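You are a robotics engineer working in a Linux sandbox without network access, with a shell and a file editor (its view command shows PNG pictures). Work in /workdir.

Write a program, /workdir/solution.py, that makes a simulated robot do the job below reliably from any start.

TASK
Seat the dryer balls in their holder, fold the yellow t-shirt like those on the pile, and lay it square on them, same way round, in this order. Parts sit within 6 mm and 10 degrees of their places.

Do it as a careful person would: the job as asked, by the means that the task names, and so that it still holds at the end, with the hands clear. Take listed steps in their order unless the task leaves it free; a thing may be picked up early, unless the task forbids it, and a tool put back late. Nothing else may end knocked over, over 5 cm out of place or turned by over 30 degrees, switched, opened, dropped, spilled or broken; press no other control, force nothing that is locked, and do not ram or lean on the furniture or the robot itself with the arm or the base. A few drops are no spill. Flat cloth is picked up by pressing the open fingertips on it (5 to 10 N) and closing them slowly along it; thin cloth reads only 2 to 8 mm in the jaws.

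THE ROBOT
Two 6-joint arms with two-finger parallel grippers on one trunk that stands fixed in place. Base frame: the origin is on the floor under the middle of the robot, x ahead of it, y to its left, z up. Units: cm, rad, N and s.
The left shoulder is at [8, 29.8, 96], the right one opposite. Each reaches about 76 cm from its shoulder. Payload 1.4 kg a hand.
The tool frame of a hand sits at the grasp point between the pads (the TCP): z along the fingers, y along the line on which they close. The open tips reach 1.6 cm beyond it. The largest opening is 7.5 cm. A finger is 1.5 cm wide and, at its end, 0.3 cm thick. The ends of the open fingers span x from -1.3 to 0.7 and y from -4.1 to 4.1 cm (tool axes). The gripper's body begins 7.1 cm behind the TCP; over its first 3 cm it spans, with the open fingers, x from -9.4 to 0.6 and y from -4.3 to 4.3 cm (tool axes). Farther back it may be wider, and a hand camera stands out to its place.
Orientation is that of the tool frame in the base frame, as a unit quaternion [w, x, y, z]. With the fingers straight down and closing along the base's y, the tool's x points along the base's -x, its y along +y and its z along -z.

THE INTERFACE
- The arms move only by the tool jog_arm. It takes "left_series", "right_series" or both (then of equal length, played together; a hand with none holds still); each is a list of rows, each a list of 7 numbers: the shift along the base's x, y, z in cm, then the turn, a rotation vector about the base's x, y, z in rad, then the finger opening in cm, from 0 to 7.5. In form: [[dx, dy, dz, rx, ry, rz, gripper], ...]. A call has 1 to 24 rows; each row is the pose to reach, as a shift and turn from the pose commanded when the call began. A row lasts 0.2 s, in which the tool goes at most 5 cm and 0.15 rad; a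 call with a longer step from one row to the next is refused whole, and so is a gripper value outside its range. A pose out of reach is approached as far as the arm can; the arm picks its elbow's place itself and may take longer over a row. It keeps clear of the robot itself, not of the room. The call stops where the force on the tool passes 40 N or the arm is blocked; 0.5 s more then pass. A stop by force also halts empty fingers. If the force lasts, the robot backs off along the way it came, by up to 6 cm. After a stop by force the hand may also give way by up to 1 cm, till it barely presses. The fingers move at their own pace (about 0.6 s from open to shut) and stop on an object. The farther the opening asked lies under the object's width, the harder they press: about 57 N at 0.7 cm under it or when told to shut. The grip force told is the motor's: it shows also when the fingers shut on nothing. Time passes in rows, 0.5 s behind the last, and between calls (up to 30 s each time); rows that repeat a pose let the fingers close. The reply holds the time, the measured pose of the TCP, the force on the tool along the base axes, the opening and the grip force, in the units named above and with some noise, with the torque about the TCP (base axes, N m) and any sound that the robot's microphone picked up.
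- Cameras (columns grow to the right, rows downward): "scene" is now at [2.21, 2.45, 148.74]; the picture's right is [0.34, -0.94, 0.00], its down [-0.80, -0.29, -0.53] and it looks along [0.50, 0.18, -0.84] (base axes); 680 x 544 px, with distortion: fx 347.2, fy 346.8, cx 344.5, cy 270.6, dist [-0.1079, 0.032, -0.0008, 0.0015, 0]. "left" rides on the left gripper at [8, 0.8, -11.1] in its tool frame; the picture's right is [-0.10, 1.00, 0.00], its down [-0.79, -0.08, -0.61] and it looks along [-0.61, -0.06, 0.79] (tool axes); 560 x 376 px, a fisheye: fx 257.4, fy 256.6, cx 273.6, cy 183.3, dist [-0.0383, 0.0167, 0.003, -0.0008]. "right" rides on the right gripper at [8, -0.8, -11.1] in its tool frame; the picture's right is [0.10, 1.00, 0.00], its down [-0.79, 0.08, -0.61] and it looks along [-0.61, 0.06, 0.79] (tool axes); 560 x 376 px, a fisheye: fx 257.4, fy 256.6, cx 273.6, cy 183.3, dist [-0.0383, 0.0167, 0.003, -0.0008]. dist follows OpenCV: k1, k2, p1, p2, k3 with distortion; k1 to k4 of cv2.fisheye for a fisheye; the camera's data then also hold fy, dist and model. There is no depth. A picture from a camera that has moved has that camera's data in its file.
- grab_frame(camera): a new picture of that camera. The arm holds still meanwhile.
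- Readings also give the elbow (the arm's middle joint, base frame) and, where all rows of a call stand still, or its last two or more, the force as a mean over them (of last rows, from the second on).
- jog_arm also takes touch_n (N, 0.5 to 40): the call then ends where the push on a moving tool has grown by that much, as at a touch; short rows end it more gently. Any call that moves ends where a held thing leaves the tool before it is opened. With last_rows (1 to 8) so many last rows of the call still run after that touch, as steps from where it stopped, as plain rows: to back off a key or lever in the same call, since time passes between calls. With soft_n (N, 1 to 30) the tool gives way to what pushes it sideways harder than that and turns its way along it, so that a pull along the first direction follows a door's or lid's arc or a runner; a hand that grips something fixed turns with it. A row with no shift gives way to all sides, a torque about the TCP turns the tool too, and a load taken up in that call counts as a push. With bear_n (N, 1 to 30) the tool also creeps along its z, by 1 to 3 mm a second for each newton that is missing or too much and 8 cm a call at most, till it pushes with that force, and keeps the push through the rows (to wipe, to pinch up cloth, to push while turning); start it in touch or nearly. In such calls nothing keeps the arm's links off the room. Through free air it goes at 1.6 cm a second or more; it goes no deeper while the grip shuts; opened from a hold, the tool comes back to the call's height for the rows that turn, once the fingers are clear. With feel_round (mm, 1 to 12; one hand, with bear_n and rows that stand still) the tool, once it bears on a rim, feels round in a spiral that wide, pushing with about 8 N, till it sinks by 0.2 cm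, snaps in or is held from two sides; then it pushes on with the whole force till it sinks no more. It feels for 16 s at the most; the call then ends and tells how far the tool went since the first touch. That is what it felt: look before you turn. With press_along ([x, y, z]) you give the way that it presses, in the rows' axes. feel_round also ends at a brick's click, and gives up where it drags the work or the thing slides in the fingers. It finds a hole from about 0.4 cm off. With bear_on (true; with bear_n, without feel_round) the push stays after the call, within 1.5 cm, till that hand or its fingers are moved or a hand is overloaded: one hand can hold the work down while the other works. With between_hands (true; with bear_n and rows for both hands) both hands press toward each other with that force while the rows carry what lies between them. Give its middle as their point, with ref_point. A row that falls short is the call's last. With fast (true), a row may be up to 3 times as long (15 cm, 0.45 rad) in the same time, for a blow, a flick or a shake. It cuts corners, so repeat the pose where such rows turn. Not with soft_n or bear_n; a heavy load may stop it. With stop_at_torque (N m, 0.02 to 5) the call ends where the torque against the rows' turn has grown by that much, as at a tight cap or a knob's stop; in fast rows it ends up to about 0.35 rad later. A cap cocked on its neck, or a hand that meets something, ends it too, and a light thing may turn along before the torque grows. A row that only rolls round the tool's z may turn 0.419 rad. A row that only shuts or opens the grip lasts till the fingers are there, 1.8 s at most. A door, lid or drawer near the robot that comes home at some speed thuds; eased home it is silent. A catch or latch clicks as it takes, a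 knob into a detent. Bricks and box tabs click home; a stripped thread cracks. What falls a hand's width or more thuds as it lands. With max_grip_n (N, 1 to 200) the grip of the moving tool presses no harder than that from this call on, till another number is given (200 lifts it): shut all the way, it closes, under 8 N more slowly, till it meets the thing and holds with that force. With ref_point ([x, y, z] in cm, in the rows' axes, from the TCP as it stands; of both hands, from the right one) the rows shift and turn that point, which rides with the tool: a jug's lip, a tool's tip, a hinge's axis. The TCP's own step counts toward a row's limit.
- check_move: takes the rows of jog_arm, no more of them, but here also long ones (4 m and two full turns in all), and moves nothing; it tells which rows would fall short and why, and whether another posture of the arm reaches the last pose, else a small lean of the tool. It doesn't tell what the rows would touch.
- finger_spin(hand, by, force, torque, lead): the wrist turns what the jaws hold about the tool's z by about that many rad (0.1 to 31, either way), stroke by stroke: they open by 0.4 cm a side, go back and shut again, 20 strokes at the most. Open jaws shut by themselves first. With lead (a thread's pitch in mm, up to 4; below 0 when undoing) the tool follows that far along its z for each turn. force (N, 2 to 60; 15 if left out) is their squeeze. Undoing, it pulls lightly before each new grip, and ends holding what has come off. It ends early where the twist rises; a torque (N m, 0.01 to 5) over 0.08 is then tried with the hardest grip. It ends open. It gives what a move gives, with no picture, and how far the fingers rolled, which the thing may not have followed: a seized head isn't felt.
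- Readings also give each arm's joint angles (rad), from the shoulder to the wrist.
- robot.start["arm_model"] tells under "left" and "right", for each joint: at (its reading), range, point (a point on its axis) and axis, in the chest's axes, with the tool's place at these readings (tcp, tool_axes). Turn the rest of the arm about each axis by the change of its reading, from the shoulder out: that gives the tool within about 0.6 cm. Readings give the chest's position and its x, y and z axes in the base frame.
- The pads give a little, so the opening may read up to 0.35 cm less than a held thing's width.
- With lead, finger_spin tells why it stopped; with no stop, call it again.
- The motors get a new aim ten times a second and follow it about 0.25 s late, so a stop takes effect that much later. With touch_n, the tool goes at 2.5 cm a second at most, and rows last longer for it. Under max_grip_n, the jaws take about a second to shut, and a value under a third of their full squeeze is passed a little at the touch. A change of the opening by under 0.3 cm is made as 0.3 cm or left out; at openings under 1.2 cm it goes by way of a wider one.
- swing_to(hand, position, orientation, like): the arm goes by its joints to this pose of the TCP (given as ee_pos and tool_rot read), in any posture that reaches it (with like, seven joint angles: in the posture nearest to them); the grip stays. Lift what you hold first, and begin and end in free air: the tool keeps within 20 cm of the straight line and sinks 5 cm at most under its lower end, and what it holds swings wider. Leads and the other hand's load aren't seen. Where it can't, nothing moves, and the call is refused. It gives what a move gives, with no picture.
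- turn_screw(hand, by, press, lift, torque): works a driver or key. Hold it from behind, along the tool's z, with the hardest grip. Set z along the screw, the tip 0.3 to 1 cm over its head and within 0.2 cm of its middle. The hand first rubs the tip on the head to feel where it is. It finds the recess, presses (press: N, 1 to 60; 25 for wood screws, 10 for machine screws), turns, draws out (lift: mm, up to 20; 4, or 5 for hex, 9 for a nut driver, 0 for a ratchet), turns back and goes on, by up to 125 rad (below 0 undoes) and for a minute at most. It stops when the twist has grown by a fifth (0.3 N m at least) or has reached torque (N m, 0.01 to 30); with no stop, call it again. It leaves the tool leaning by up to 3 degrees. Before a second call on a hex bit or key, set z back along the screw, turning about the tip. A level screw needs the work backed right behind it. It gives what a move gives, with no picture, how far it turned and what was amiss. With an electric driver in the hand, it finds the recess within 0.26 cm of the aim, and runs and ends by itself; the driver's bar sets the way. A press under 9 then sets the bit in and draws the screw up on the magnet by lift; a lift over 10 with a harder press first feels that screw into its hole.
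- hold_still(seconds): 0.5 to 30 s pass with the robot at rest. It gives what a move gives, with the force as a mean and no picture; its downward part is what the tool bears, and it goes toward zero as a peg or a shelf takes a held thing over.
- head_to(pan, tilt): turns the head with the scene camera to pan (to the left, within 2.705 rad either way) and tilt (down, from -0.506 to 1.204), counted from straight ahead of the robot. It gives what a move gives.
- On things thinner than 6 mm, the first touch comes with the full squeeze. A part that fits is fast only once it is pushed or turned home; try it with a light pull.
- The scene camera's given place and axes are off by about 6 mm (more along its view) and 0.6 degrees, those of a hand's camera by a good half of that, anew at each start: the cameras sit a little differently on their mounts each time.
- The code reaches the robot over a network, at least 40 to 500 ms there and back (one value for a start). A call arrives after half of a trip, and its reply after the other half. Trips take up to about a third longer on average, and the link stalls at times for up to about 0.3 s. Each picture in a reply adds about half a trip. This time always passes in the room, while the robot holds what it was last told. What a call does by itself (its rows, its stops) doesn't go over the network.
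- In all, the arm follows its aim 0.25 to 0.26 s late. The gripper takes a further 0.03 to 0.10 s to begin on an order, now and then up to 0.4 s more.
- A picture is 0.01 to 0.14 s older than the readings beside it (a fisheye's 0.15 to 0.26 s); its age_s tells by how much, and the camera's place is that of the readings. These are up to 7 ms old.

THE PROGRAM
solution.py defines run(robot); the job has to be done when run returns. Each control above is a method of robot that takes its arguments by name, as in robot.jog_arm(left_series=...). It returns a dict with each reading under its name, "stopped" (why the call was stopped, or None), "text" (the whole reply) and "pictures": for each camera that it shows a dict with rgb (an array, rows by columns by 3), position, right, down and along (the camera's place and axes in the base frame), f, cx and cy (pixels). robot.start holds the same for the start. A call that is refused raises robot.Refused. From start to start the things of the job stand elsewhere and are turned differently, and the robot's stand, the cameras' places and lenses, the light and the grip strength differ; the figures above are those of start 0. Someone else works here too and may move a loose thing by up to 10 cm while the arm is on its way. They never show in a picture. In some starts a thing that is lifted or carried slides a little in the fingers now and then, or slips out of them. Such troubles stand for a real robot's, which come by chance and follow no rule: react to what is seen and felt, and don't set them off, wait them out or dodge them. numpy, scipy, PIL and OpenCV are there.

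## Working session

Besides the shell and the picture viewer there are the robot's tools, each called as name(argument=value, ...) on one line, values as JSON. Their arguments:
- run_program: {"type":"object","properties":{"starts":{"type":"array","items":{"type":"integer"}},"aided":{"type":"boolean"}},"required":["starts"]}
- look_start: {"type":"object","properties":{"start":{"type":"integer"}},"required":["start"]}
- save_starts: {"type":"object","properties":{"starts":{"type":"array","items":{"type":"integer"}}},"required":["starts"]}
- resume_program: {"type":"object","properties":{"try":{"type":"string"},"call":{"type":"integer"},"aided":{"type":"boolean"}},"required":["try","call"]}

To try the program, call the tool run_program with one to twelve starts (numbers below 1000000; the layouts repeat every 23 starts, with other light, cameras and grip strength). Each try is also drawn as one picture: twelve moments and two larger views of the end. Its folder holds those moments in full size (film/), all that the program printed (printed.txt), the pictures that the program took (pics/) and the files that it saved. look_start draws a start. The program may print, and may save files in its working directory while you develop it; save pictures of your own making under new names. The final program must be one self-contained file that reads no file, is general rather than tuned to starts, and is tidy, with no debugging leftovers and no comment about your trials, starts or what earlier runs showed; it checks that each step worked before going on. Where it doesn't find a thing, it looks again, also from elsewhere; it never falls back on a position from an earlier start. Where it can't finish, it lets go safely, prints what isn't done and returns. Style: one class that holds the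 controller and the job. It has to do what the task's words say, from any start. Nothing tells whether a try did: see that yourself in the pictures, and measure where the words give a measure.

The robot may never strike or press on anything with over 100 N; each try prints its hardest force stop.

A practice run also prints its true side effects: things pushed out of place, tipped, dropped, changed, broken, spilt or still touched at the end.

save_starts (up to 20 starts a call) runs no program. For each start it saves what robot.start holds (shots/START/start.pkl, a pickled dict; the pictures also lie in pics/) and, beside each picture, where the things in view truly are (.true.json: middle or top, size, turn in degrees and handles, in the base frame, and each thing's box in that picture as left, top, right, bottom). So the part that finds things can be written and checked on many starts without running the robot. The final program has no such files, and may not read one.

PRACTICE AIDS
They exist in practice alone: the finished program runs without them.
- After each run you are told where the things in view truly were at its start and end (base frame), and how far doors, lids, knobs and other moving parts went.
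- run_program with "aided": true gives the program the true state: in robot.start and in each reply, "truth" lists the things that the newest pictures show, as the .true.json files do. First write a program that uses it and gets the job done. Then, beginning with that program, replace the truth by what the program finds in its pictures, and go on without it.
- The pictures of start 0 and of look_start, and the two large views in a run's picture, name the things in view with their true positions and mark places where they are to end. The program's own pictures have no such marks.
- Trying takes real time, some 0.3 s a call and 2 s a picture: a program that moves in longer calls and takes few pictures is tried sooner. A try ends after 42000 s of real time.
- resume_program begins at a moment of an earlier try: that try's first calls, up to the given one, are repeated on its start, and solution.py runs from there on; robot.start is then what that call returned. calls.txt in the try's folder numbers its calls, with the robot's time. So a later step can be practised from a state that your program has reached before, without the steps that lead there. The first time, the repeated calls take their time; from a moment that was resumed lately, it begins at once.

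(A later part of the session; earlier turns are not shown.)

View /tmp/a.png

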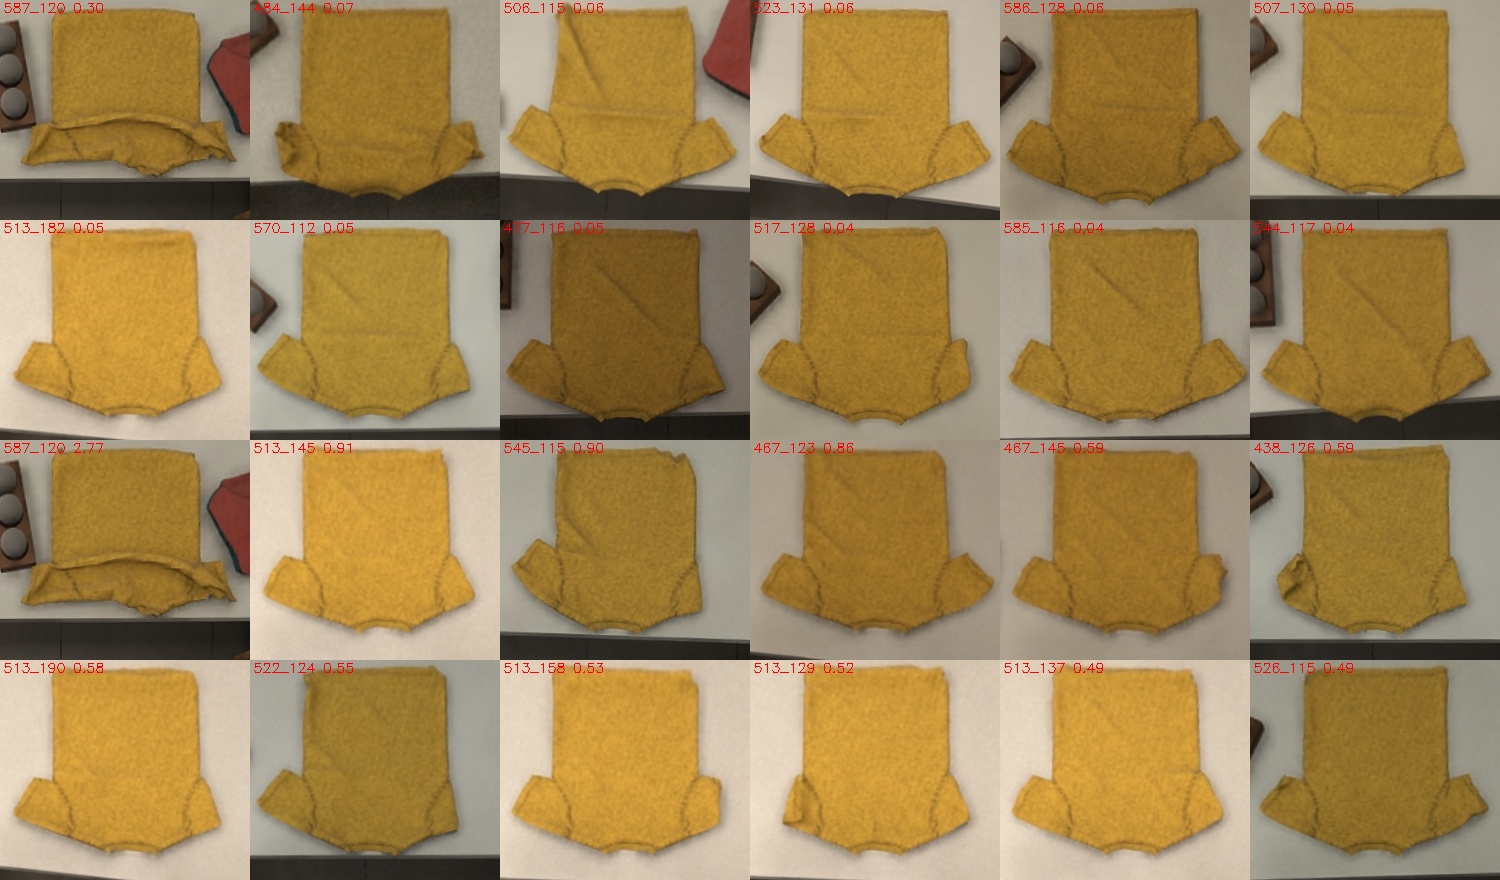

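```bash
cd /workdir; wc -l src/*.py; cat src/c_see.py
```

```text
  276 src/a_head.py
  336 src/b_move.py
  338 src/c_see.py
  577 src/d_job.py
 1527 total
    # ------------------------------------------------------------------ seeing

    def look(self):
        """A new picture from the scene camera."""
        reply = self.robot.grab_frame(camera='scene')
        self.scene = develop(reply['pictures']['scene'])
        self.things = reply.get('truth') or []  #DBG
        if time.time() - self.t0 > 8400: raise RuntimeError('time')  #DBG

    def look_from(self, hand):
        """A new picture from a hand's camera, with the gripper and the lens's rim blanked out."""
        picture = self.robot.grab_frame(camera=hand)['pictures'][hand]
        rot, half = self.rot(hand), self.opening(hand) / 2
        tcp = self.tip(hand) - rot.apply(TIP)
        hidden = cv2.dilate((picture['rgb'].max(2) < 8).astype(np.uint8), np.ones((9, 9)))
        hidden[250:] = 1
        for side in (1, -1):
            finger = [(x, side * (half + y), 2.0) for x in (-1, 0.6) for y in (-0.45, 0.7)]
            finger += [(x, side * (half + y), -5) for x in (-3, 0.8) for y in (-0.4, 3.4)]
            corners = project(picture, tcp + rot.apply(finger)).astype(np.int32)
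            cv2.fillConvexPoly(hidden, cv2.convexHull(corners), 1)
        return develop(picture, hidden > 0)

    def search(self, finder, what):
        """What finder makes of the scene; where it finds nothing, the head turns and looks again."""
        found = finder()
        for pan in (0.0, -0.45, 0.45):
            if found is not None:
                break
            self.park(*HANDS)
            self.now = self.robot.head_to(pan=pan, tilt=HEAD_TILT)
            self.look()
            found = finder()
            self.now = self.robot.head_to(pan=0.0, tilt=HEAD_TILT)
        if found is None:
            raise RuntimeError(f'I cannot find {what}')
        return found

    def search_beside(self, hand, finder, what):
        """Searches for a thing that the hand may hide. It moves aside only then: a wall may be near."""
        found = finder()
        if hand not in self.wide and (found is None or SIDE[hand] * found.centre[1] > 38):
            self.wide.add(hand)
            self.park(hand)
            self.look()
            found = None
        return found or self.search(finder, what)

    def find_table(self):
        """The x of the table's front edge."""
        colour, xy = from_above(self.scene, 'colour', (12, -25), (55, 25), TABLE, 0.2)
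        light = np.median(np.nan_to_num(colour[..., 2], nan=-2), axis=1)
        rise = (light[6:] - light[:-6]) * (light[6:] > -0.3)
        return xy[rise.argmax() + 3, 0, 0] if rise.max() > 0.3 else None

    def patches(self, layer, z, gap):
        """The patches of one colour on the table, each as its points, the largest first."""
        values, xy = from_above(self.scene, layer, (self.edge - 1, -95),
                                (self.edge + TABLE_DEPTH, 85), z, 0.25)
        mask = ndimage.binary_opening(values > 0.5)
        labels, count = ndimage.label(ndimage.binary_dilation(mask, iterations=gap))
        return sorted((xy[mask & (labels == k + 1)] for k in range(count)), key=len, reverse=True)

    @staticmethod
    def fit_pose(score, centre, yaw, span, turn):
        """The centre and yaw near the given ones that score best, found from coarse to fine."""
        for half, step, swing in ((span, 0.4, turn), (0.4, 0.1, turn / 5)):
            centres = centre + grid(half, step)
            yaws = yaw + np.linspace(-swing, swing, 9)
            scores = np.array([score(centres, y) for y in yaws])
            i, j = np.unravel_index(scores.argmax(), scores.shape)
            centre, yaw = centres[j], yaws[i]
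        return SimpleNamespace(centre=centre, yaw=yaw, score=scores.max())

    @staticmethod
    def contrast(picture, layer, centres, yaw, points, normals, z, width=0.3):
        """For each centre, how much more of the layer lies inside each edge point than outside."""
        sides = []
        for offset in (-width, width):
            xy = centres[:, None] + placed(points + offset * normals, 0, yaw)
            sides.append(sample(picture, layer, level(xy, z)))
        return sides[0] - sides[1]

    def fit_holder(self, picture, centre, yaw, span, turn):
        """The holder's pose, by its outline and the rims of its empty cups."""
        long, wide = HOLDER_HALF
        edge = [((a, s * wide), (0, s)) for s in (1, -1) for a in np.linspace(-9.3, 9.3, 14)]
        edge += [((s * long, b), (s, 0)) for s in (1, -1) for b in np.linspace(-3, 3, 8)]
        points, normals = np.array(edge, float).transpose(1, 0, 2)
        sight = picture['position'][:2] - placed(points, centre, yaw)
        z = np.where((placed(normals, 0, yaw) * sight).sum(1) > 0, TABLE, HOLDER_TOP)
        spokes = np.array([toward(a) for a in range(0, 360, 24)] * 3)
        rims = spokes * CUP_RADIUS + np.repeat(CUPS, 15, axis=0)

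        def score(centres, angle):
            outline = self.contrast(picture, 'wood', centres, angle, points, normals, z)
            cups = self.contrast(picture, 'colour', centres, angle, rims, spokes, HOLDER_TOP)
            shade = np.clip(-cups[..., 2], -0.1, 0.4) * (abs(cups[..., 0]) < 0.12)
            return (np.nansum(outline, 1) + np.nansum(shade, 1)) / len(points)

        return self.fit_pose(score, centre, yaw, span, turn)

    def find_holder(self):
        fits = []
        for points in self.patches('wood', HOLDER_TOP, 5):
            if 40 < len(points) / 16 < 260:
                axis = np.linalg.eigh(np.cov(points.T))[1][:, 1]
                fits.append(self.fit_holder(self.scene, points.mean(0), heading(axis), 3.2, 10))
        best = max(fits, key=lambda fit: fit.score, default=None)
        if best is None or best.score < 0.3:
            return None
        best.cups = placed(CUPS, best.centre, best.yaw)
        wood = sample(self.scene, 'wood', level(best.cups[:, None] + grid(1, 0.5), SEATED_Z))
        best.empty = [k for k in range(len(CUPS)) if wood[k].mean() > 0.5]
        return best

    def holder_in_view(self, picture):
        """The holder as the left hand's camera sees it, or None if it is not where it stood."""
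        centre = self.holder.centre + self.shift_of('left')
        best = max((self.fit_holder(picture, start, self.holder.yaw, 3.2, 8)
                    for start in placed(CUPS, centre, self.holder.yaw)),
                   key=lambda fit: fit.score - 0.03 * norm(fit.centre - centre))
        note('  holder seen', best.centre - centre, best.yaw - self.holder.yaw, best.score)  #DBG
        return best if best.score > 0.2 and norm(best.centre - centre) < 3.2 else None

    def find_pile(self):
        """The pose of the pile's top shirt; its yaw points to the collar."""
        patches = self.patches('red', PILE_TOP - 1.1, 3)
        if not patches or len(patches[0]) / 16 < 200:
            return None
        points, directions = along_line(FOLDED_OUTLINE + [(a, -b) for a, b in FOLDED_OUTLINE[-2::-1]])
        normals = directions[:, ::-1] * (1, -1)
        spokes = np.array([toward(a) for a in range(120, 241, 15)])

        def score(centres, angle):
            outline = self.contrast(self.scene, 'red', centres, angle, points, normals, PILE_TOP - 1.1, 0.4)
            neck = self.contrast(self.scene, 'colour', centres, angle, vec(8, 0) + 4.2 * spokes, spokes,
                                 PILE_TOP - 1.1, 0.7)
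            shade = np.clip(-neck[..., 0] - neck[..., 2], -0.12, 0.12)
            return np.nansum(outline, 1) / len(points) + 1.5 * np.nansum(shade, 1) / len(spokes)

        best = max((self.fit_pose(score, patches[0].mean(0), yaw, 1.6, 15) for yaw in range(0, 360, 30)),
                   key=lambda fit: fit.score)
        best.yaw = wrap(best.yaw)
        return best if best.score > 0.5 else None

    @staticmethod
    def roundness(picture, centres, band=0.14, full=0.3):
        """For each centre, how well a grey ball there explains the picture (0 to 1)."""
        sight = unit(centres - picture['position'])
        first = unit(np.cross(sight, [0, 1, 0]))
        angles = np.linspace(0, 2 * np.pi, 20, endpoint=False)[:, None]
        ring = first[:, None] * np.cos(angles) + np.cross(sight, first)[:, None] * np.sin(angles)
        core, inner, outer = (sample(picture, 'colour', centres[:, None] + ring * k * BALL_RADIUS)
                              for k in (0.55, 1 - band, 1 + band))
        step = np.minimum(norm(outer - inner) / full, 1) - 0.3 * np.minimum(norm(inner - core) / 0.6, 1)
        grey = (norm(inner[..., :2]) < 0.17) & (core[..., 2] > -1.6) & (inner[..., 2] < 0)
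        return np.where(np.isnan(step), 0.25, step * grey).mean(1)

    def find_loose_balls(self):
        """The middles of the balls that lie on the table, at most one for each empty cup."""
        colour, xy = from_above(self.scene, 'colour', (self.edge, -85),
                                (self.edge + TABLE_DEPTH, 85), BALL_Z, 0.4)
        shade = colour[..., 2]
        spots = xy[(norm(colour[..., :2]) < 0.15) & (shade < -0.15) & (shade > -1.2)]
        spots = spots[norm(spots[:, None] - self.holder.cups).min(1) > 3]
        scores = self.roundness(self.scene, level(spots, BALL_Z))
        balls = []
        self.ball_scores = []  #DBG
        while len(balls) < len(self.holder.empty) and scores.max(initial=0) > (0.76 if balls else 0.55):
            near = level(spots[scores.argmax()] + grid(0.4, 0.1), BALL_Z)
            fine = self.roundness(self.scene, near)
            weight = np.maximum(fine - fine.max() + 0.05, 0)
            balls.append(weight @ near / weight.sum())
            self.ball_scores.append(round(float(scores.max()), 2))  #DBG
            scores[norm(spots - balls[-1][:2]) < 4] = 0
        self.ball_rest = scores.max(initial=0)  #DBG
        return balls or None

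    def ball_in_view(self, picture, place):
        """The middle of a ball near the place, by its direction and apparent size; or None."""
        spots = place + level(grid(3.6, 0.3), 0)
        scores = self.roundness(picture, spots)
        if scores.max() < 0.5:
            note('  no ball', scores.max())  #DBG
            return None
        rays = spots[scores.argmax()] + level(grid(0.6, 0.1), 0) - picture['position']
        centres = (picture['position'] + rays * np.linspace(0.9, 1.1, 17)[:, None, None]).reshape(-1, 3)
        best = centres[self.roundness(picture, centres, 0.04, 0.6).argmax()]
        note('  ball seen', spots[scores.argmax()] - place, scores.max(), 'fine', best - place)  #DBG
        return best

    def find_shirt(self, z=TABLE + 0.4):
        """The yellow shirt as it appears on the level z: points, outline, area and depth map."""
        step, low = 0.2, vec(self.edge - 8, -90)
        values, xy = from_above(self.scene, 'yellow', low, (self.edge + TABLE_DEPTH + 4, 60), z, step)
        mask = cv2.morphologyEx((values > 0.5).astype(np.uint8), cv2.MORPH_OPEN, np.ones((3, 3)))
        contours = cv2.findContours(mask, cv2.RETR_EXTERNAL, cv2.CHAIN_APPROX_NONE)[0]
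        contour = max(contours, key=cv2.contourArea, default=None)
        if contour is None or cv2.contourArea(contour) * step ** 2 < 100:
            return None
        mask = cv2.drawContours(mask * 0, [contour], -1, 1, -1) > 0
        depth = (ndimage.distance_transform_edt(mask) - ndimage.distance_transform_edt(~mask)) * step
        return SimpleNamespace(points=xy[mask], outline=low + contour[:, 0, ::-1] * step, z=z, low=low,
                               step=step, xy=xy, depth=depth, area=mask.sum() * step ** 2)

    def look_at_shirt(self, z=TABLE + 0.4):
        self.look()
        self.shirt = self.search(lambda: self.find_shirt(z), 'the yellow t-shirt')
        note('LOOK', self.now['t'], round(time.time() - self.t0), 'area', round(self.shirt.area), [{k: v for k, v in t.items() if k not in ('box', 'name')} for t in self.things if 'yellow' in t['name'] or ('red' in t['name'] and z > PILE_TOP)])  #DBG

    def depth_in_shirt(self, points):
        """How far inside the shirt's outline the points lie (below zero: outside)."""
        cells = np.moveaxis((points - self.shirt.low) / self.shirt.step, -1, 0)
        return ndimage.map_coordinates(self.shirt.depth, cells, order=1, mode='nearest')

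    def seen_shift(self, hand):
        """How far from its place in the scene picture a touching hand's camera sees the shirt's edge."""
        picture, tip, guess = self.look_from(hand), self.tip(hand), self.shift_of(hand)
        yellow, xy = from_above(picture, 'yellow', tip[:2] - 6.5, tip[:2] + 6.5, tip[2], 0.1)
        colour = sample(picture, 'colour', level(xy, tip[2]))
        lit = (colour[..., 2] > -1.3) | (colour[..., 0] > colour[..., 1] + 0.4)
        cloth = ndimage.binary_opening(yellow > 0.5)
        bare = ndimage.binary_opening((yellow < 0.5) & lit, iterations=2)
        edge = xy[cloth & ndimage.binary_dilation(bare, iterations=2) & (norm(xy - tip[:2]) < 6.5)]
        if len(edge) < 40:
            note('  shift', hand, 'no edge')  #DBG
            return None
        offsets = grid(3, 0.1)
        misfit = abs(self.depth_in_shirt(edge[::len(edge) // 60 + 1] - guess - offsets[:, None]) - 0.2)
        cost = np.minimum(misfit, 0.8).mean(1) + 0.025 * (offsets ** 2).sum(1)
        note('  shift', hand, guess, '+', offsets[cost.argmin()], 'n', len(edge), 'cost', cost.min())  #DBG
        return guess + offsets[cost.argmin()] if cost.min() < 0.45 else None

    def inside(self, point, depth):
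        """The nearest point that lies that deep inside the shirt's outline, and clear of other things."""
        deep = self.shirt.xy[self.shirt.depth > min(depth, self.shirt.depth.max() / 2)]
        hindrance = np.maximum(0, 3.5 - self.room(deep)) + np.maximum(0, self.edge + 1.5 - deep[:, 0])
        return deep[(norm(deep - point) + 5 * hindrance * (self.shirt.z < PILE_TOP)).argmin()]

    @staticmethod
    def outermost(points, direction, band=0.4):
        """The middle of those points that reach farthest in the direction."""
        extent = points @ unit(direction)
        return points[extent > extent.max() - band].mean(0)

    def heap_ends(self):
        """The heap's two protruding ends: a pointed one (sleeve) and a blunt one (collar)."""
        centre = self.shirt.points.mean(0)
        rays = self.shirt.outline - centre
        angles = np.round(heading(rays.T)).astype(int) % 360
        radius = np.zeros(360)
        np.maximum.at(radius, angles, norm(rays))
        radius = ndimage.maximum_filter1d(radius, 3, mode='wrap')
        pointed, blunt = (ndimage.gaussian_filter1d(radius, s, mode='wrap') for s in (3, 7))
        blunt -= 0.5 * ndimage.gaussian_filter1d(radius, 25, mode='wrap')
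        collar, gap = max(itertools.product(range(360), range(110, 150)),
                          key=lambda c: blunt[c[0]] + pointed[c[0] - c[1]])
        return [centre + toward(a) * radius[a] for a in (collar - gap, collar)]

    def axis_frame(self):
        """Axes of a shirt that lies straight: a runs from the middle of the hem to that of the collar."""
        frame = SimpleNamespace(origin=self.shirt.points.mean(0), yaw=180.0)
        for _ in range(2):
            outline = self.in_frame(frame, self.shirt.outline)
            sides = [(outline[side * outline[:, 1] > 2], side) for side in (1, -1)]
            hem = np.mean([self.outermost(half, vec(-1, 0.7 * side), 0.3) for half, side in sides], 0)
            neck = np.mean([self.outermost(half, vec(1, 0.2 * side), 0.3) for half, side in sides], 0)
            frame.origin, frame.yaw = placed(hem, frame.origin, frame.yaw), frame.yaw + heading(neck - hem)
        a, b = self.in_frame(frame, self.shirt.points).T
        frame.origin = placed((self.hem_line(a, b), 0), frame.origin, frame.yaw)
        frame.length = a.max() - 0.2 - self.hem_line(a, b)
        note('  axis', frame.origin, frame.yaw, 'L', frame.length, [(a, round(float(self.side_edge(frame, 'left', a - 1, a + 1)), 1), round(float(self.side_edge(frame, 'right', a - 1, a + 1)), 1)) for a in (2, 8, 14, 20, 26, 31)])  #DBG
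        return frame

    @staticmethod
    def hem_line(a, b):
        """Where the middle of the hem lies among points of the shirt."""
        middle = a[abs(b) < 4]
        return np.percentile(middle, 0.5) - 0.15 if len(middle) else 0.0

    def shirt_frame(self, yaw=180.0):
        """Axes of the shirt: a runs from the middle of the hem to the collar, b across it."""
        points, best = self.shirt.points, None
        for angle in yaw + np.arange(-30, 31.0):
            a, b = points @ toward(angle), points @ perp(toward(angle))
            hem = np.percentile(a, 0.5) - 0.15
            body = b[a < hem + 16]
            low, high = np.percentile(body, [0.7, 99.3]) + vec(-0.15, 0.15)
            fill = len(body) * self.shirt.step ** 2 / (16 * (high - low))
            if best is None or fill > best.fill:
                best = SimpleNamespace(origin=placed((hem, (low + high) / 2), 0, angle), yaw=angle,
                                       width=high - low, length=a.max() - 0.2 - hem, fill=fill)
        note('  frame', best.origin, best.yaw, 'W', best.width, 'L', best.length, 'fill', best.fill)  #DBG
        return best

    @staticmethod
    def in_frame(frame, points):
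        return placed(points - frame.origin, 0, -frame.yaw)

    def yellow_in(self, frame):
        """Looks, and returns a and b of all that is yellow, though an arm may cut the shirt in parts."""
        self.look()
        yellow, xy = from_above(self.scene, 'yellow', frame.origin - (45, 32), frame.origin + (10, 32),
                                TABLE + 0.6, 0.2)
        return self.in_frame(frame, xy[ndimage.binary_opening(yellow > 0.5)]).T

    def body_frame(self, sides):
        """Axes of the spread shirt, fitted to its outline on these sides; misfit tells how well."""
        half = np.concatenate([along_line(line)[0] for line in BODY_OUTLINE]) - (18, 0)
        points = np.concatenate([half * (1, -SIDE[side]) for side in sides])
        guess = self.axis_frame()
        middle = placed((18, 0), guess.origin, guess.yaw)
        points = points[placed(points, middle, guess.yaw)[:, 0] > self.edge + 0.5]

        def fitted(long, wide):
            def score(centres, yaw):
                depths = self.depth_in_shirt(centres[:, None] + placed(points * (long, wide), 0, yaw))
                return -np.minimum(abs(depths), 1.5).mean(1)

            fit = self.fit_pose(score, middle, guess.yaw, 4, 10)
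            return SimpleNamespace(origin=placed((-18 * long, 0), fit.centre, fit.yaw), yaw=fit.yaw,
                                   misfit=-fit.score)

        scales = itertools.product((0.985, 1.01, 1.035), (1.0, 1.03, 1.06) if len(sides) == 2 else (1.02,))
        frame = min(itertools.starmap(fitted, scales), key=lambda fit: fit.misfit)
        note('  body', frame.origin, frame.yaw, 'misfit', frame.misfit)  #DBG
        return frame

    def packet_frame(self, yaw):
        """The rectangle round the folded shirt, its yaw within 45 degrees of the given one."""
        rays = (self.shirt.points - self.shirt.points.mean(0)) @ (1, 1j)
        yaw += (np.degrees(np.angle((rays ** 4).sum())) / 4 - yaw) % 90 - 45  # its corners set this phase
        local = placed(self.shirt.points, 0, -yaw)
        length, width = np.ptp(local, axis=0)
        centre = placed(np.percentile(local, (1.5, 98.5), axis=0).mean(0), 0, yaw)
        note('  packet', centre, yaw, 'L', length, 'W', width, 'fill', self.shirt.area / length / width)  #DBG
        return SimpleNamespace(origin=centre, yaw=yaw, length=length, width=width)
```

```bash
cd /workdir; cat src/a_head.py; cat dev/flat2.py
```

```text
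"""Seat the dryer balls, fold the yellow t-shirt and lay it on the pile.

Lengths are in cm and angles in degrees. Things are located with the scene camera; just before a
hand takes or sets down something, its own camera tells how far its readings are off at that place.
A hand's position is that of the middle of its fingertips.
"""
import itertools
from types import SimpleNamespace
import os, time, builtins  #DBG

import cv2
import numpy as np
from scipy import ndimage
from scipy.spatial import cKDTree
from scipy.spatial.transform import Rotation as Rot

HANDS = ('left', 'right')
SIDE = {'left': 1, 'right': -1}
OTHER = {'left': 'right', 'right': 'left'}
UP = np.array([0., 0., 1.])
TIP = np.array([-0.3, 0., 1.6])  # middle of the fingertips, tool axes
DOWN = Rot.from_matrix(np.diag([-1., 1., -1.]))
# Outer corners of the gripper's body and of its camera, from the fingertips.
BULK = np.array([[10, 0, -11.5], [-9.1, 4.3, -8.7], [-9.1, -4.3, -8.7], [0.9, 4.3, -8.7], [0.9, -4.3, -8.7]])
# Spheres round a hand that must keep off the trunk's upper corner and the upper arm.
HAND_SPHERES = np.array([[-2.8, 0, -3], [8.5, 0, -13.4], [-4.4, 0, -8.1]])
HAND_RADII, TRUNK_CORNER, UPPER_ARM = (7.9, 4.2, 9.5), (14.3, 41, 84.3), (10.3, 30)
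# Radii round the points that posture gives along an arm, which must keep off the other arm's.
ARM_RADII = np.array([8.2, 5.9, 4.8, 5.6, 4, 6.8, 5, 1.5, 3.9])
JOINT_RANGES = np.array([[-2.58, 3.01], [-1.53, 2.05], [0.035, 3.05],
                         [-1.535, 1.535], [0.035, 3.10], [-2.059, 2.059]])
HEAD_TILT = 0.95
# How far below a touch to aim for a press of some 6 N, by the distance from the shoulder.
PRESS_DEPTH = ((32, 46, 58, 63), (1.0, 1.5, 2.6, 3.1))
DROOP = ((46, 62), (0.3, 1.2))  # how far the fingertips hang below their reading, likewise

TABLE, TABLE_DEPTH = 74.0, 52.0
BALL_RADIUS, BALL_Z, SEATED_Z = 2.42, TABLE + 2.35, TABLE + 2.9
HOLDER_HALF, HOLDER_TOP = (10.0, 3.6), TABLE + 2.1
CUPS, CUP_RADIUS = np.array([[-6.4, 0], [0, 0], [6.4, 0]]), 2.55
BALL_GRIP, BALL_TO_TIP = 4.0, np.array([0, 0, 0.9])
PILE_TOP = TABLE + 4.1
# Half the outline of a folded shirt, from the collar round to the fold.
FOLDED_OUTLINE = [(8.9, 0), (9.3, 4.4), (8.3, 6), (7.2, 8), (5.8, 8.7), (2, 8.6), (-3, 8.2),
                  (-7.8, 8.2), (-8.8, 6.8), (-9.4, 3), (-9.6, 0)]
# A spread shirt's outline without the sleeve: along the hem and one side, and from shoulder to neck.
BODY_OUTLINE = [(0, -7), (0, 13.5), (20, 14)], [(32.5, 13), (37.3, 5), (36.3, 2), (36.3, -2), (37.3, -5)]
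SHIRT_WIDTH, SHIRT_LENGTH, SHIRT_AREA = 28.0, 37.5, 1095.0
HEM_LINE, SLEEVE_LINE = 8.1, 8.7  # from the shirt's middle to a side's fold, at either end
DRAWBAR = 11.0  # from the hand to where a half-lifted folded shirt drags
np.set_printoptions(precision=1, suppress=True, linewidth=170)  #DBG
_log = open('log.txt', 'a') if '_start' in os.getcwd() else None  #DBG
START = int(os.getcwd().split('_start')[1]) if '_start' in os.getcwd() else 0  #DBG
def note(*a): builtins.print(*[round(float(x), 2) if isinstance(x, (float, np.floating)) else x for x in a], file=_log, flush=True)  #DBG


def vec(*values):
    return np.array(values, float)


def at(point, z):
    return vec(point[0], point[1], z)


def level(points, z):
    """Points of the plane, raised to the height z."""
    return np.concatenate([points, np.broadcast_to(z, points.shape[:-1])[..., None]], -1)


def norm(v):
    return np.linalg.norm(v, axis=-1)


def unit(v):
    return v / np.maximum(norm(v), 1e-9)[..., None]


def perp(u):
    return vec(-u[1], u[0])


def heading(u):
    return np.degrees(np.arctan2(u[1], u[0]))


def toward(angle):
    return vec(np.cos(np.radians(angle)), np.sin(np.radians(angle)))


def wrap(angle):
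    return (angle + 180) % 360 - 180


def grid(half, step):
    """Offsets that fill a square, one a row."""
    line = np.arange(-half, half + step / 2, step)
    return np.stack(np.meshgrid(line, line), -1).reshape(-1, 2)


def placed(points, centre, yaw):
    """Points given along and across a thing, in the base frame."""
    u = toward(yaw)
    return centre + np.asarray(points, float) @ np.array([u, perp(u)])


def along_line(corners):
    """Points about 1 cm apart along a line of corners, and the direction of the line at each."""
    points, directions = [], []
    for a, b in zip(np.array(corners, float), np.array(corners[1:], float)):
        count = int(np.ceil(norm(b - a)))
        points += [a + (b - a) * (k + 0.5) / count for k in range(count)]
        directions += [unit(b - a)] * count
    return np.array(points), np.array(directions)


def arc(start, end, height, angles):
    """Places between start and end, with their heights, on a bow that rises that high."""
    middle, radius = (start + end) / 2, (start - end) / 2
    return [(middle + radius * toward(t)[0], 0.8 + (height - 0.8) * toward(t)[1]) for t in angles]


def about_z(angle):
    return Rot.from_euler('z', angle, degrees=True)


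def leaning(tilt, direction):
    """The turn that swings a hanging tool's tips out in the given direction."""
    return Rot.from_rotvec(at(-perp(toward(direction)), 0) * np.radians(tilt))


def orient(yaw, tilt=0.0):
    """Fingers down, closing across the direction yaw and tilted out along it."""
    return leaning(tilt, yaw) * about_z(yaw) * DOWN


def tilt_of(rot):
    return np.degrees(np.arccos(np.clip(-rot.apply(UP)[2], -1, 1)))


def shoulder(hand):
    return vec(6, 30 * SIDE[hand], 96)


def azimuth(hand, point):
    return heading(point[:2] - shoulder(hand)[:2])


def distance(hand, points):
    return norm(points[..., :2] - shoulder(hand)[:2])


def posture(hand, tip, rot):
    """The arm's margin to its limits (below zero: out of reach) and points along its body."""
    upper, fore = 26.4, 25.224
    axes, side, origin = rot.as_matrix(), SIDE[hand], shoulder(hand)
    wrist = tip - axes @ (TIP + vec(4.4, 0, 16.63)) - origin
    out = unit(at(wrist, 0))
    across, z = at(perp(out), 0), axes[:, 2]
    pitch = np.arctan2(-z[2], z @ out)
    pitch += 2 * np.pi * (pitch < -2.0)
    radius, height = wrist @ out - 2 - 7.4 * np.cos(pitch), wrist[2] + 7.4 * np.sin(pitch)
    span = np.hypot(radius, height)
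    if span > upper + fore - 0.05:
        return -1, None
    bend = np.arccos(np.clip((span ** 2 - upper ** 2 - fore ** 2) / (2 * upper * fore), -1, 1))
    lift = np.arctan2(radius, height) - np.arctan2(fore * np.sin(bend), upper + fore * np.cos(bend))
    zero = np.cross(across, UP * np.sin(pitch) - out * np.cos(pitch))
    joints = vec(-side * np.arctan2(out[1], out[0]), lift, bend + 0.2402,
                 pitch - lift - bend - 0.2402 + np.pi / 2,
                 np.pi / 2 + side * np.arcsin(np.clip(z @ across, -1, 1)),
                 -side * np.arctan2(np.cross(zero, -axes[:, 0]) @ z, -zero @ axes[:, 0]))
    margin = min(np.min(joints - JOINT_RANGES[:, 0]), np.min(JOINT_RANGES[:, 1] - joints),
                 (upper + fore - span) / 25)
    elbow = origin + out * (2 + upper * np.sin(lift)) + UP * upper * np.cos(lift)
    forearm = origin + out * (2 + radius) + UP * height - elbow
    body = [elbow + forearm * k for k in (0, 0.25, 0.5, 0.75, 1)]
    body += [tip + axes @ k for k in ([-4.5, 0, -17.5], [-3, 0, -10], [8, 0, -12], [0, 0, -3])]
    return margin, np.array(body)


def trunk_gap(tip, rot):
    """How far a hand stays from the robot's trunk and upper arms."""
    centres = abs(tip + rot.apply(HAND_SPHERES))
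    gaps = np.minimum(norm(np.maximum(centres - TRUNK_CORNER, 0)), norm(centres[:, :2] - UPPER_ARM))
    return np.min(gaps - HAND_RADII)


def within_reach(hand, tip, rot):
    """The orientation, tilted away from the shoulder as little as reach needs; else None."""
    best, found = 0.03, None
    for tilt in range(0, 110, 3):
        tilted = leaning(tilt, azimuth(hand, tip)) * rot
        margin = posture(hand, tip, tilted)[0]
        if margin > 0.1:
            return tilted
        if margin > best + 0.004:
            best, found = margin, tilted
    return found


def towing_path(start, first, goal, last, allowed):
    """Points and headings for a hand that tows a thing, turning it from heading first to last.

    The thing's tail follows a curve, which is flattened till the hand keeps to the points allowed to it.
    """
    t, begin = np.linspace(0, 1, 400)[:, None], start - DRAWBAR * toward(first)
    for slack, bend in itertools.product((4, 10, 16, 22), (0.4, 0.32, 0.24)):
        end = goal - DRAWBAR * toward(last + slack)
        span = norm(end - begin)
        tail = ((1 - t) ** 3 * begin + 3 * t * (1 - t) ** 2 * (begin + 0.2 * span * toward(first))
                + 3 * t * t * (1 - t) * (end - bend * span * toward(last + slack)) + t ** 3 * end)
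        ahead = unit(np.gradient(tail, axis=0))
        points = tail + DRAWBAR * ahead
        if allowed(points).all():
            break
    gone = np.r_[0, np.cumsum(norm(np.diff(points, axis=0)))]
    picks = np.searchsorted(gone, np.linspace(0, gone[-1] - 1e-6, 11))
    note('  tow bend', slack, bend, 'ok', allowed(points).all(), 'len', gone[-1], 'max x', points[:, 0].max(), 'r', distance('right', points).max())  #DBG
    return points[picks], heading(ahead[picks].T), gone[picks]


def project(picture, points):
    """Pixel positions of points in the base frame."""
    rays = np.asarray(points, float) - picture['position']
    x, y, z = (rays @ picture[axis] for axis in ('right', 'down', 'along'))
    k = picture['dist']
    if picture['model'] == 'fisheye':
        radius = np.maximum(np.hypot(x, y), 1e-9)
        angle = np.arctan2(radius, z)
        scale = angle * np.polyval([k[3], k[2], k[1], k[0], 1], angle ** 2) / radius
        u, v = x * scale, y * scale
    else:
        x, y = x / np.maximum(z, 1e-3), y / np.maximum(z, 1e-3)
        r2 = x * x + y * y
        scale = np.polyval([k[4], k[1], k[0], 1], r2)
        u = x * scale + 2 * k[2] * x * y + k[3] * (r2 + 2 * x * x)
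        v = y * scale + k[2] * (r2 + 2 * y * y) + 2 * k[3] * x * y
    return np.stack([u * picture['f'] + picture['cx'], v * picture['fy'] + picture['cy']], -1)


def sample(picture, layer, points):
    """What a layer of the picture holds where the points appear; NaN outside the picture."""
    pixels = project(picture, points)
    flat = pixels.reshape(-1, 2).astype(np.float32)
    padded = np.resize(flat, (len(flat) // 1000 + 1, 1000, 2))
    values = cv2.remap(picture[layer], padded, None, cv2.INTER_LINEAR, borderValue=(np.nan,) * 4)
    depth = picture[layer].shape[2:]
    return values.reshape(-1, *depth)[:len(flat)].reshape(*pixels.shape[:-1], *depth)


def develop(picture, hidden=None):
    """Adds colour layers, taken relative to the table's grey so that the light drops out."""
    log = np.log(cv2.GaussianBlur(picture['rgb'].astype(np.float32), (0, 0), 0.6) + 6)
    colour = np.dstack([log[..., 0] - log[..., 1], log[..., 1] - log[..., 2], log[..., 1]])
    grey = (abs(colour[..., 0] - 0.1) < 0.35) & (abs(colour[..., 1] - 0.1) < 0.4)
    if grey.any():
        grey &= colour[..., 2] >= np.percentile(colour[..., 2][grey], 60)
        colour -= np.median(colour[grey], 0)
    red, yellow, _ = np.moveaxis(colour, -1, 0)
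    layers = {
        'colour': colour,
        'yellow': (yellow > 0.4) & (red < 0.65 * yellow) & (red > -0.1),
        'wood': np.clip((red - 0.06) / 0.16, 0, 1) * (yellow < 1.5 * red) * (yellow > 0.35 * red),
        'red': np.clip((red - 0.15) / 0.4, 0, 1) * (yellow < 0.4 * red)}
    for name, layer in layers.items():
        layers[name] = layer.astype(np.float32)
        if hidden is not None:
            layers[name][hidden] = np.nan
    return {**picture, **layers}


def from_above(picture, layer, low, high, z, step):
    """A layer redrawn as seen from above on the level z, and the place of each of its cells."""
    xy = np.stack(np.meshgrid(np.arange(low[0], high[0], step), np.arange(low[1], high[1], step),
                              indexing='ij'), -1)
    return sample(picture, layer, level(xy, z)), xy
import sys,glob,os,pickle,numpy as np
sys.path.insert(0,'/workdir/dev')
from cam import *
from scipy import ndimage
g={}; exec(open('/workdir/solution.py').read(),g); g['note']=lambda *a:None
class R: start=pickle.load(open('/workdir/shots/0/start.pkl','rb'))
out=[]
for d in [d for r in sys.argv[2:] for d in sorted(glob.glob(f'/workdir/runs/{r}*'))]:
    ps=sorted(p for p in glob.glob(d+'/pics/*_scene.png') if not os.path.basename(p).startswith('000'))
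    if len(ps)<12: continue
    j=g['LaundryJob'](R()); j.scene=g['develop'](load(ps[0])); j.edge=j.find_table(); n=0
    for p in ps[7:]:
        j.scene=g['develop'](load(p)); j.shirt=j.find_shirt()
        if j.shirt is None or j.shirt.area<0.85*1095:
            if n and j.shirt is not None and j.shirt.area<800: break
            continue
        try: f=j.lies_flat()
        except Exception: continue
        if not f: continue
        n+=1
        A,B=np.meshgrid(np.arange(-2,42,0.2),np.arange(-25,25,0.2),indexing='ij')
        xy=g['placed'](np.stack([A,B],-1),f.origin,f.yaw); P=g['level'](xy,74.4)
        out.append(dict(name=os.path.basename(d)[9:]+'_'+os.path.basename(p)[:3],edge=j.edge,f=f,area=j.shirt.area,shade=g['sample'](j.scene,'colour',P)[...,2],depth=j.depth_in_shirt(xy),x=xy[...,0],
            rgb=g['sample']({**j.scene,'c':j.scene['rgb'].astype(np.float32)},'c',P).astype(np.uint8)))
pickle.dump(out,open(sys.argv[1],'wb'))
```

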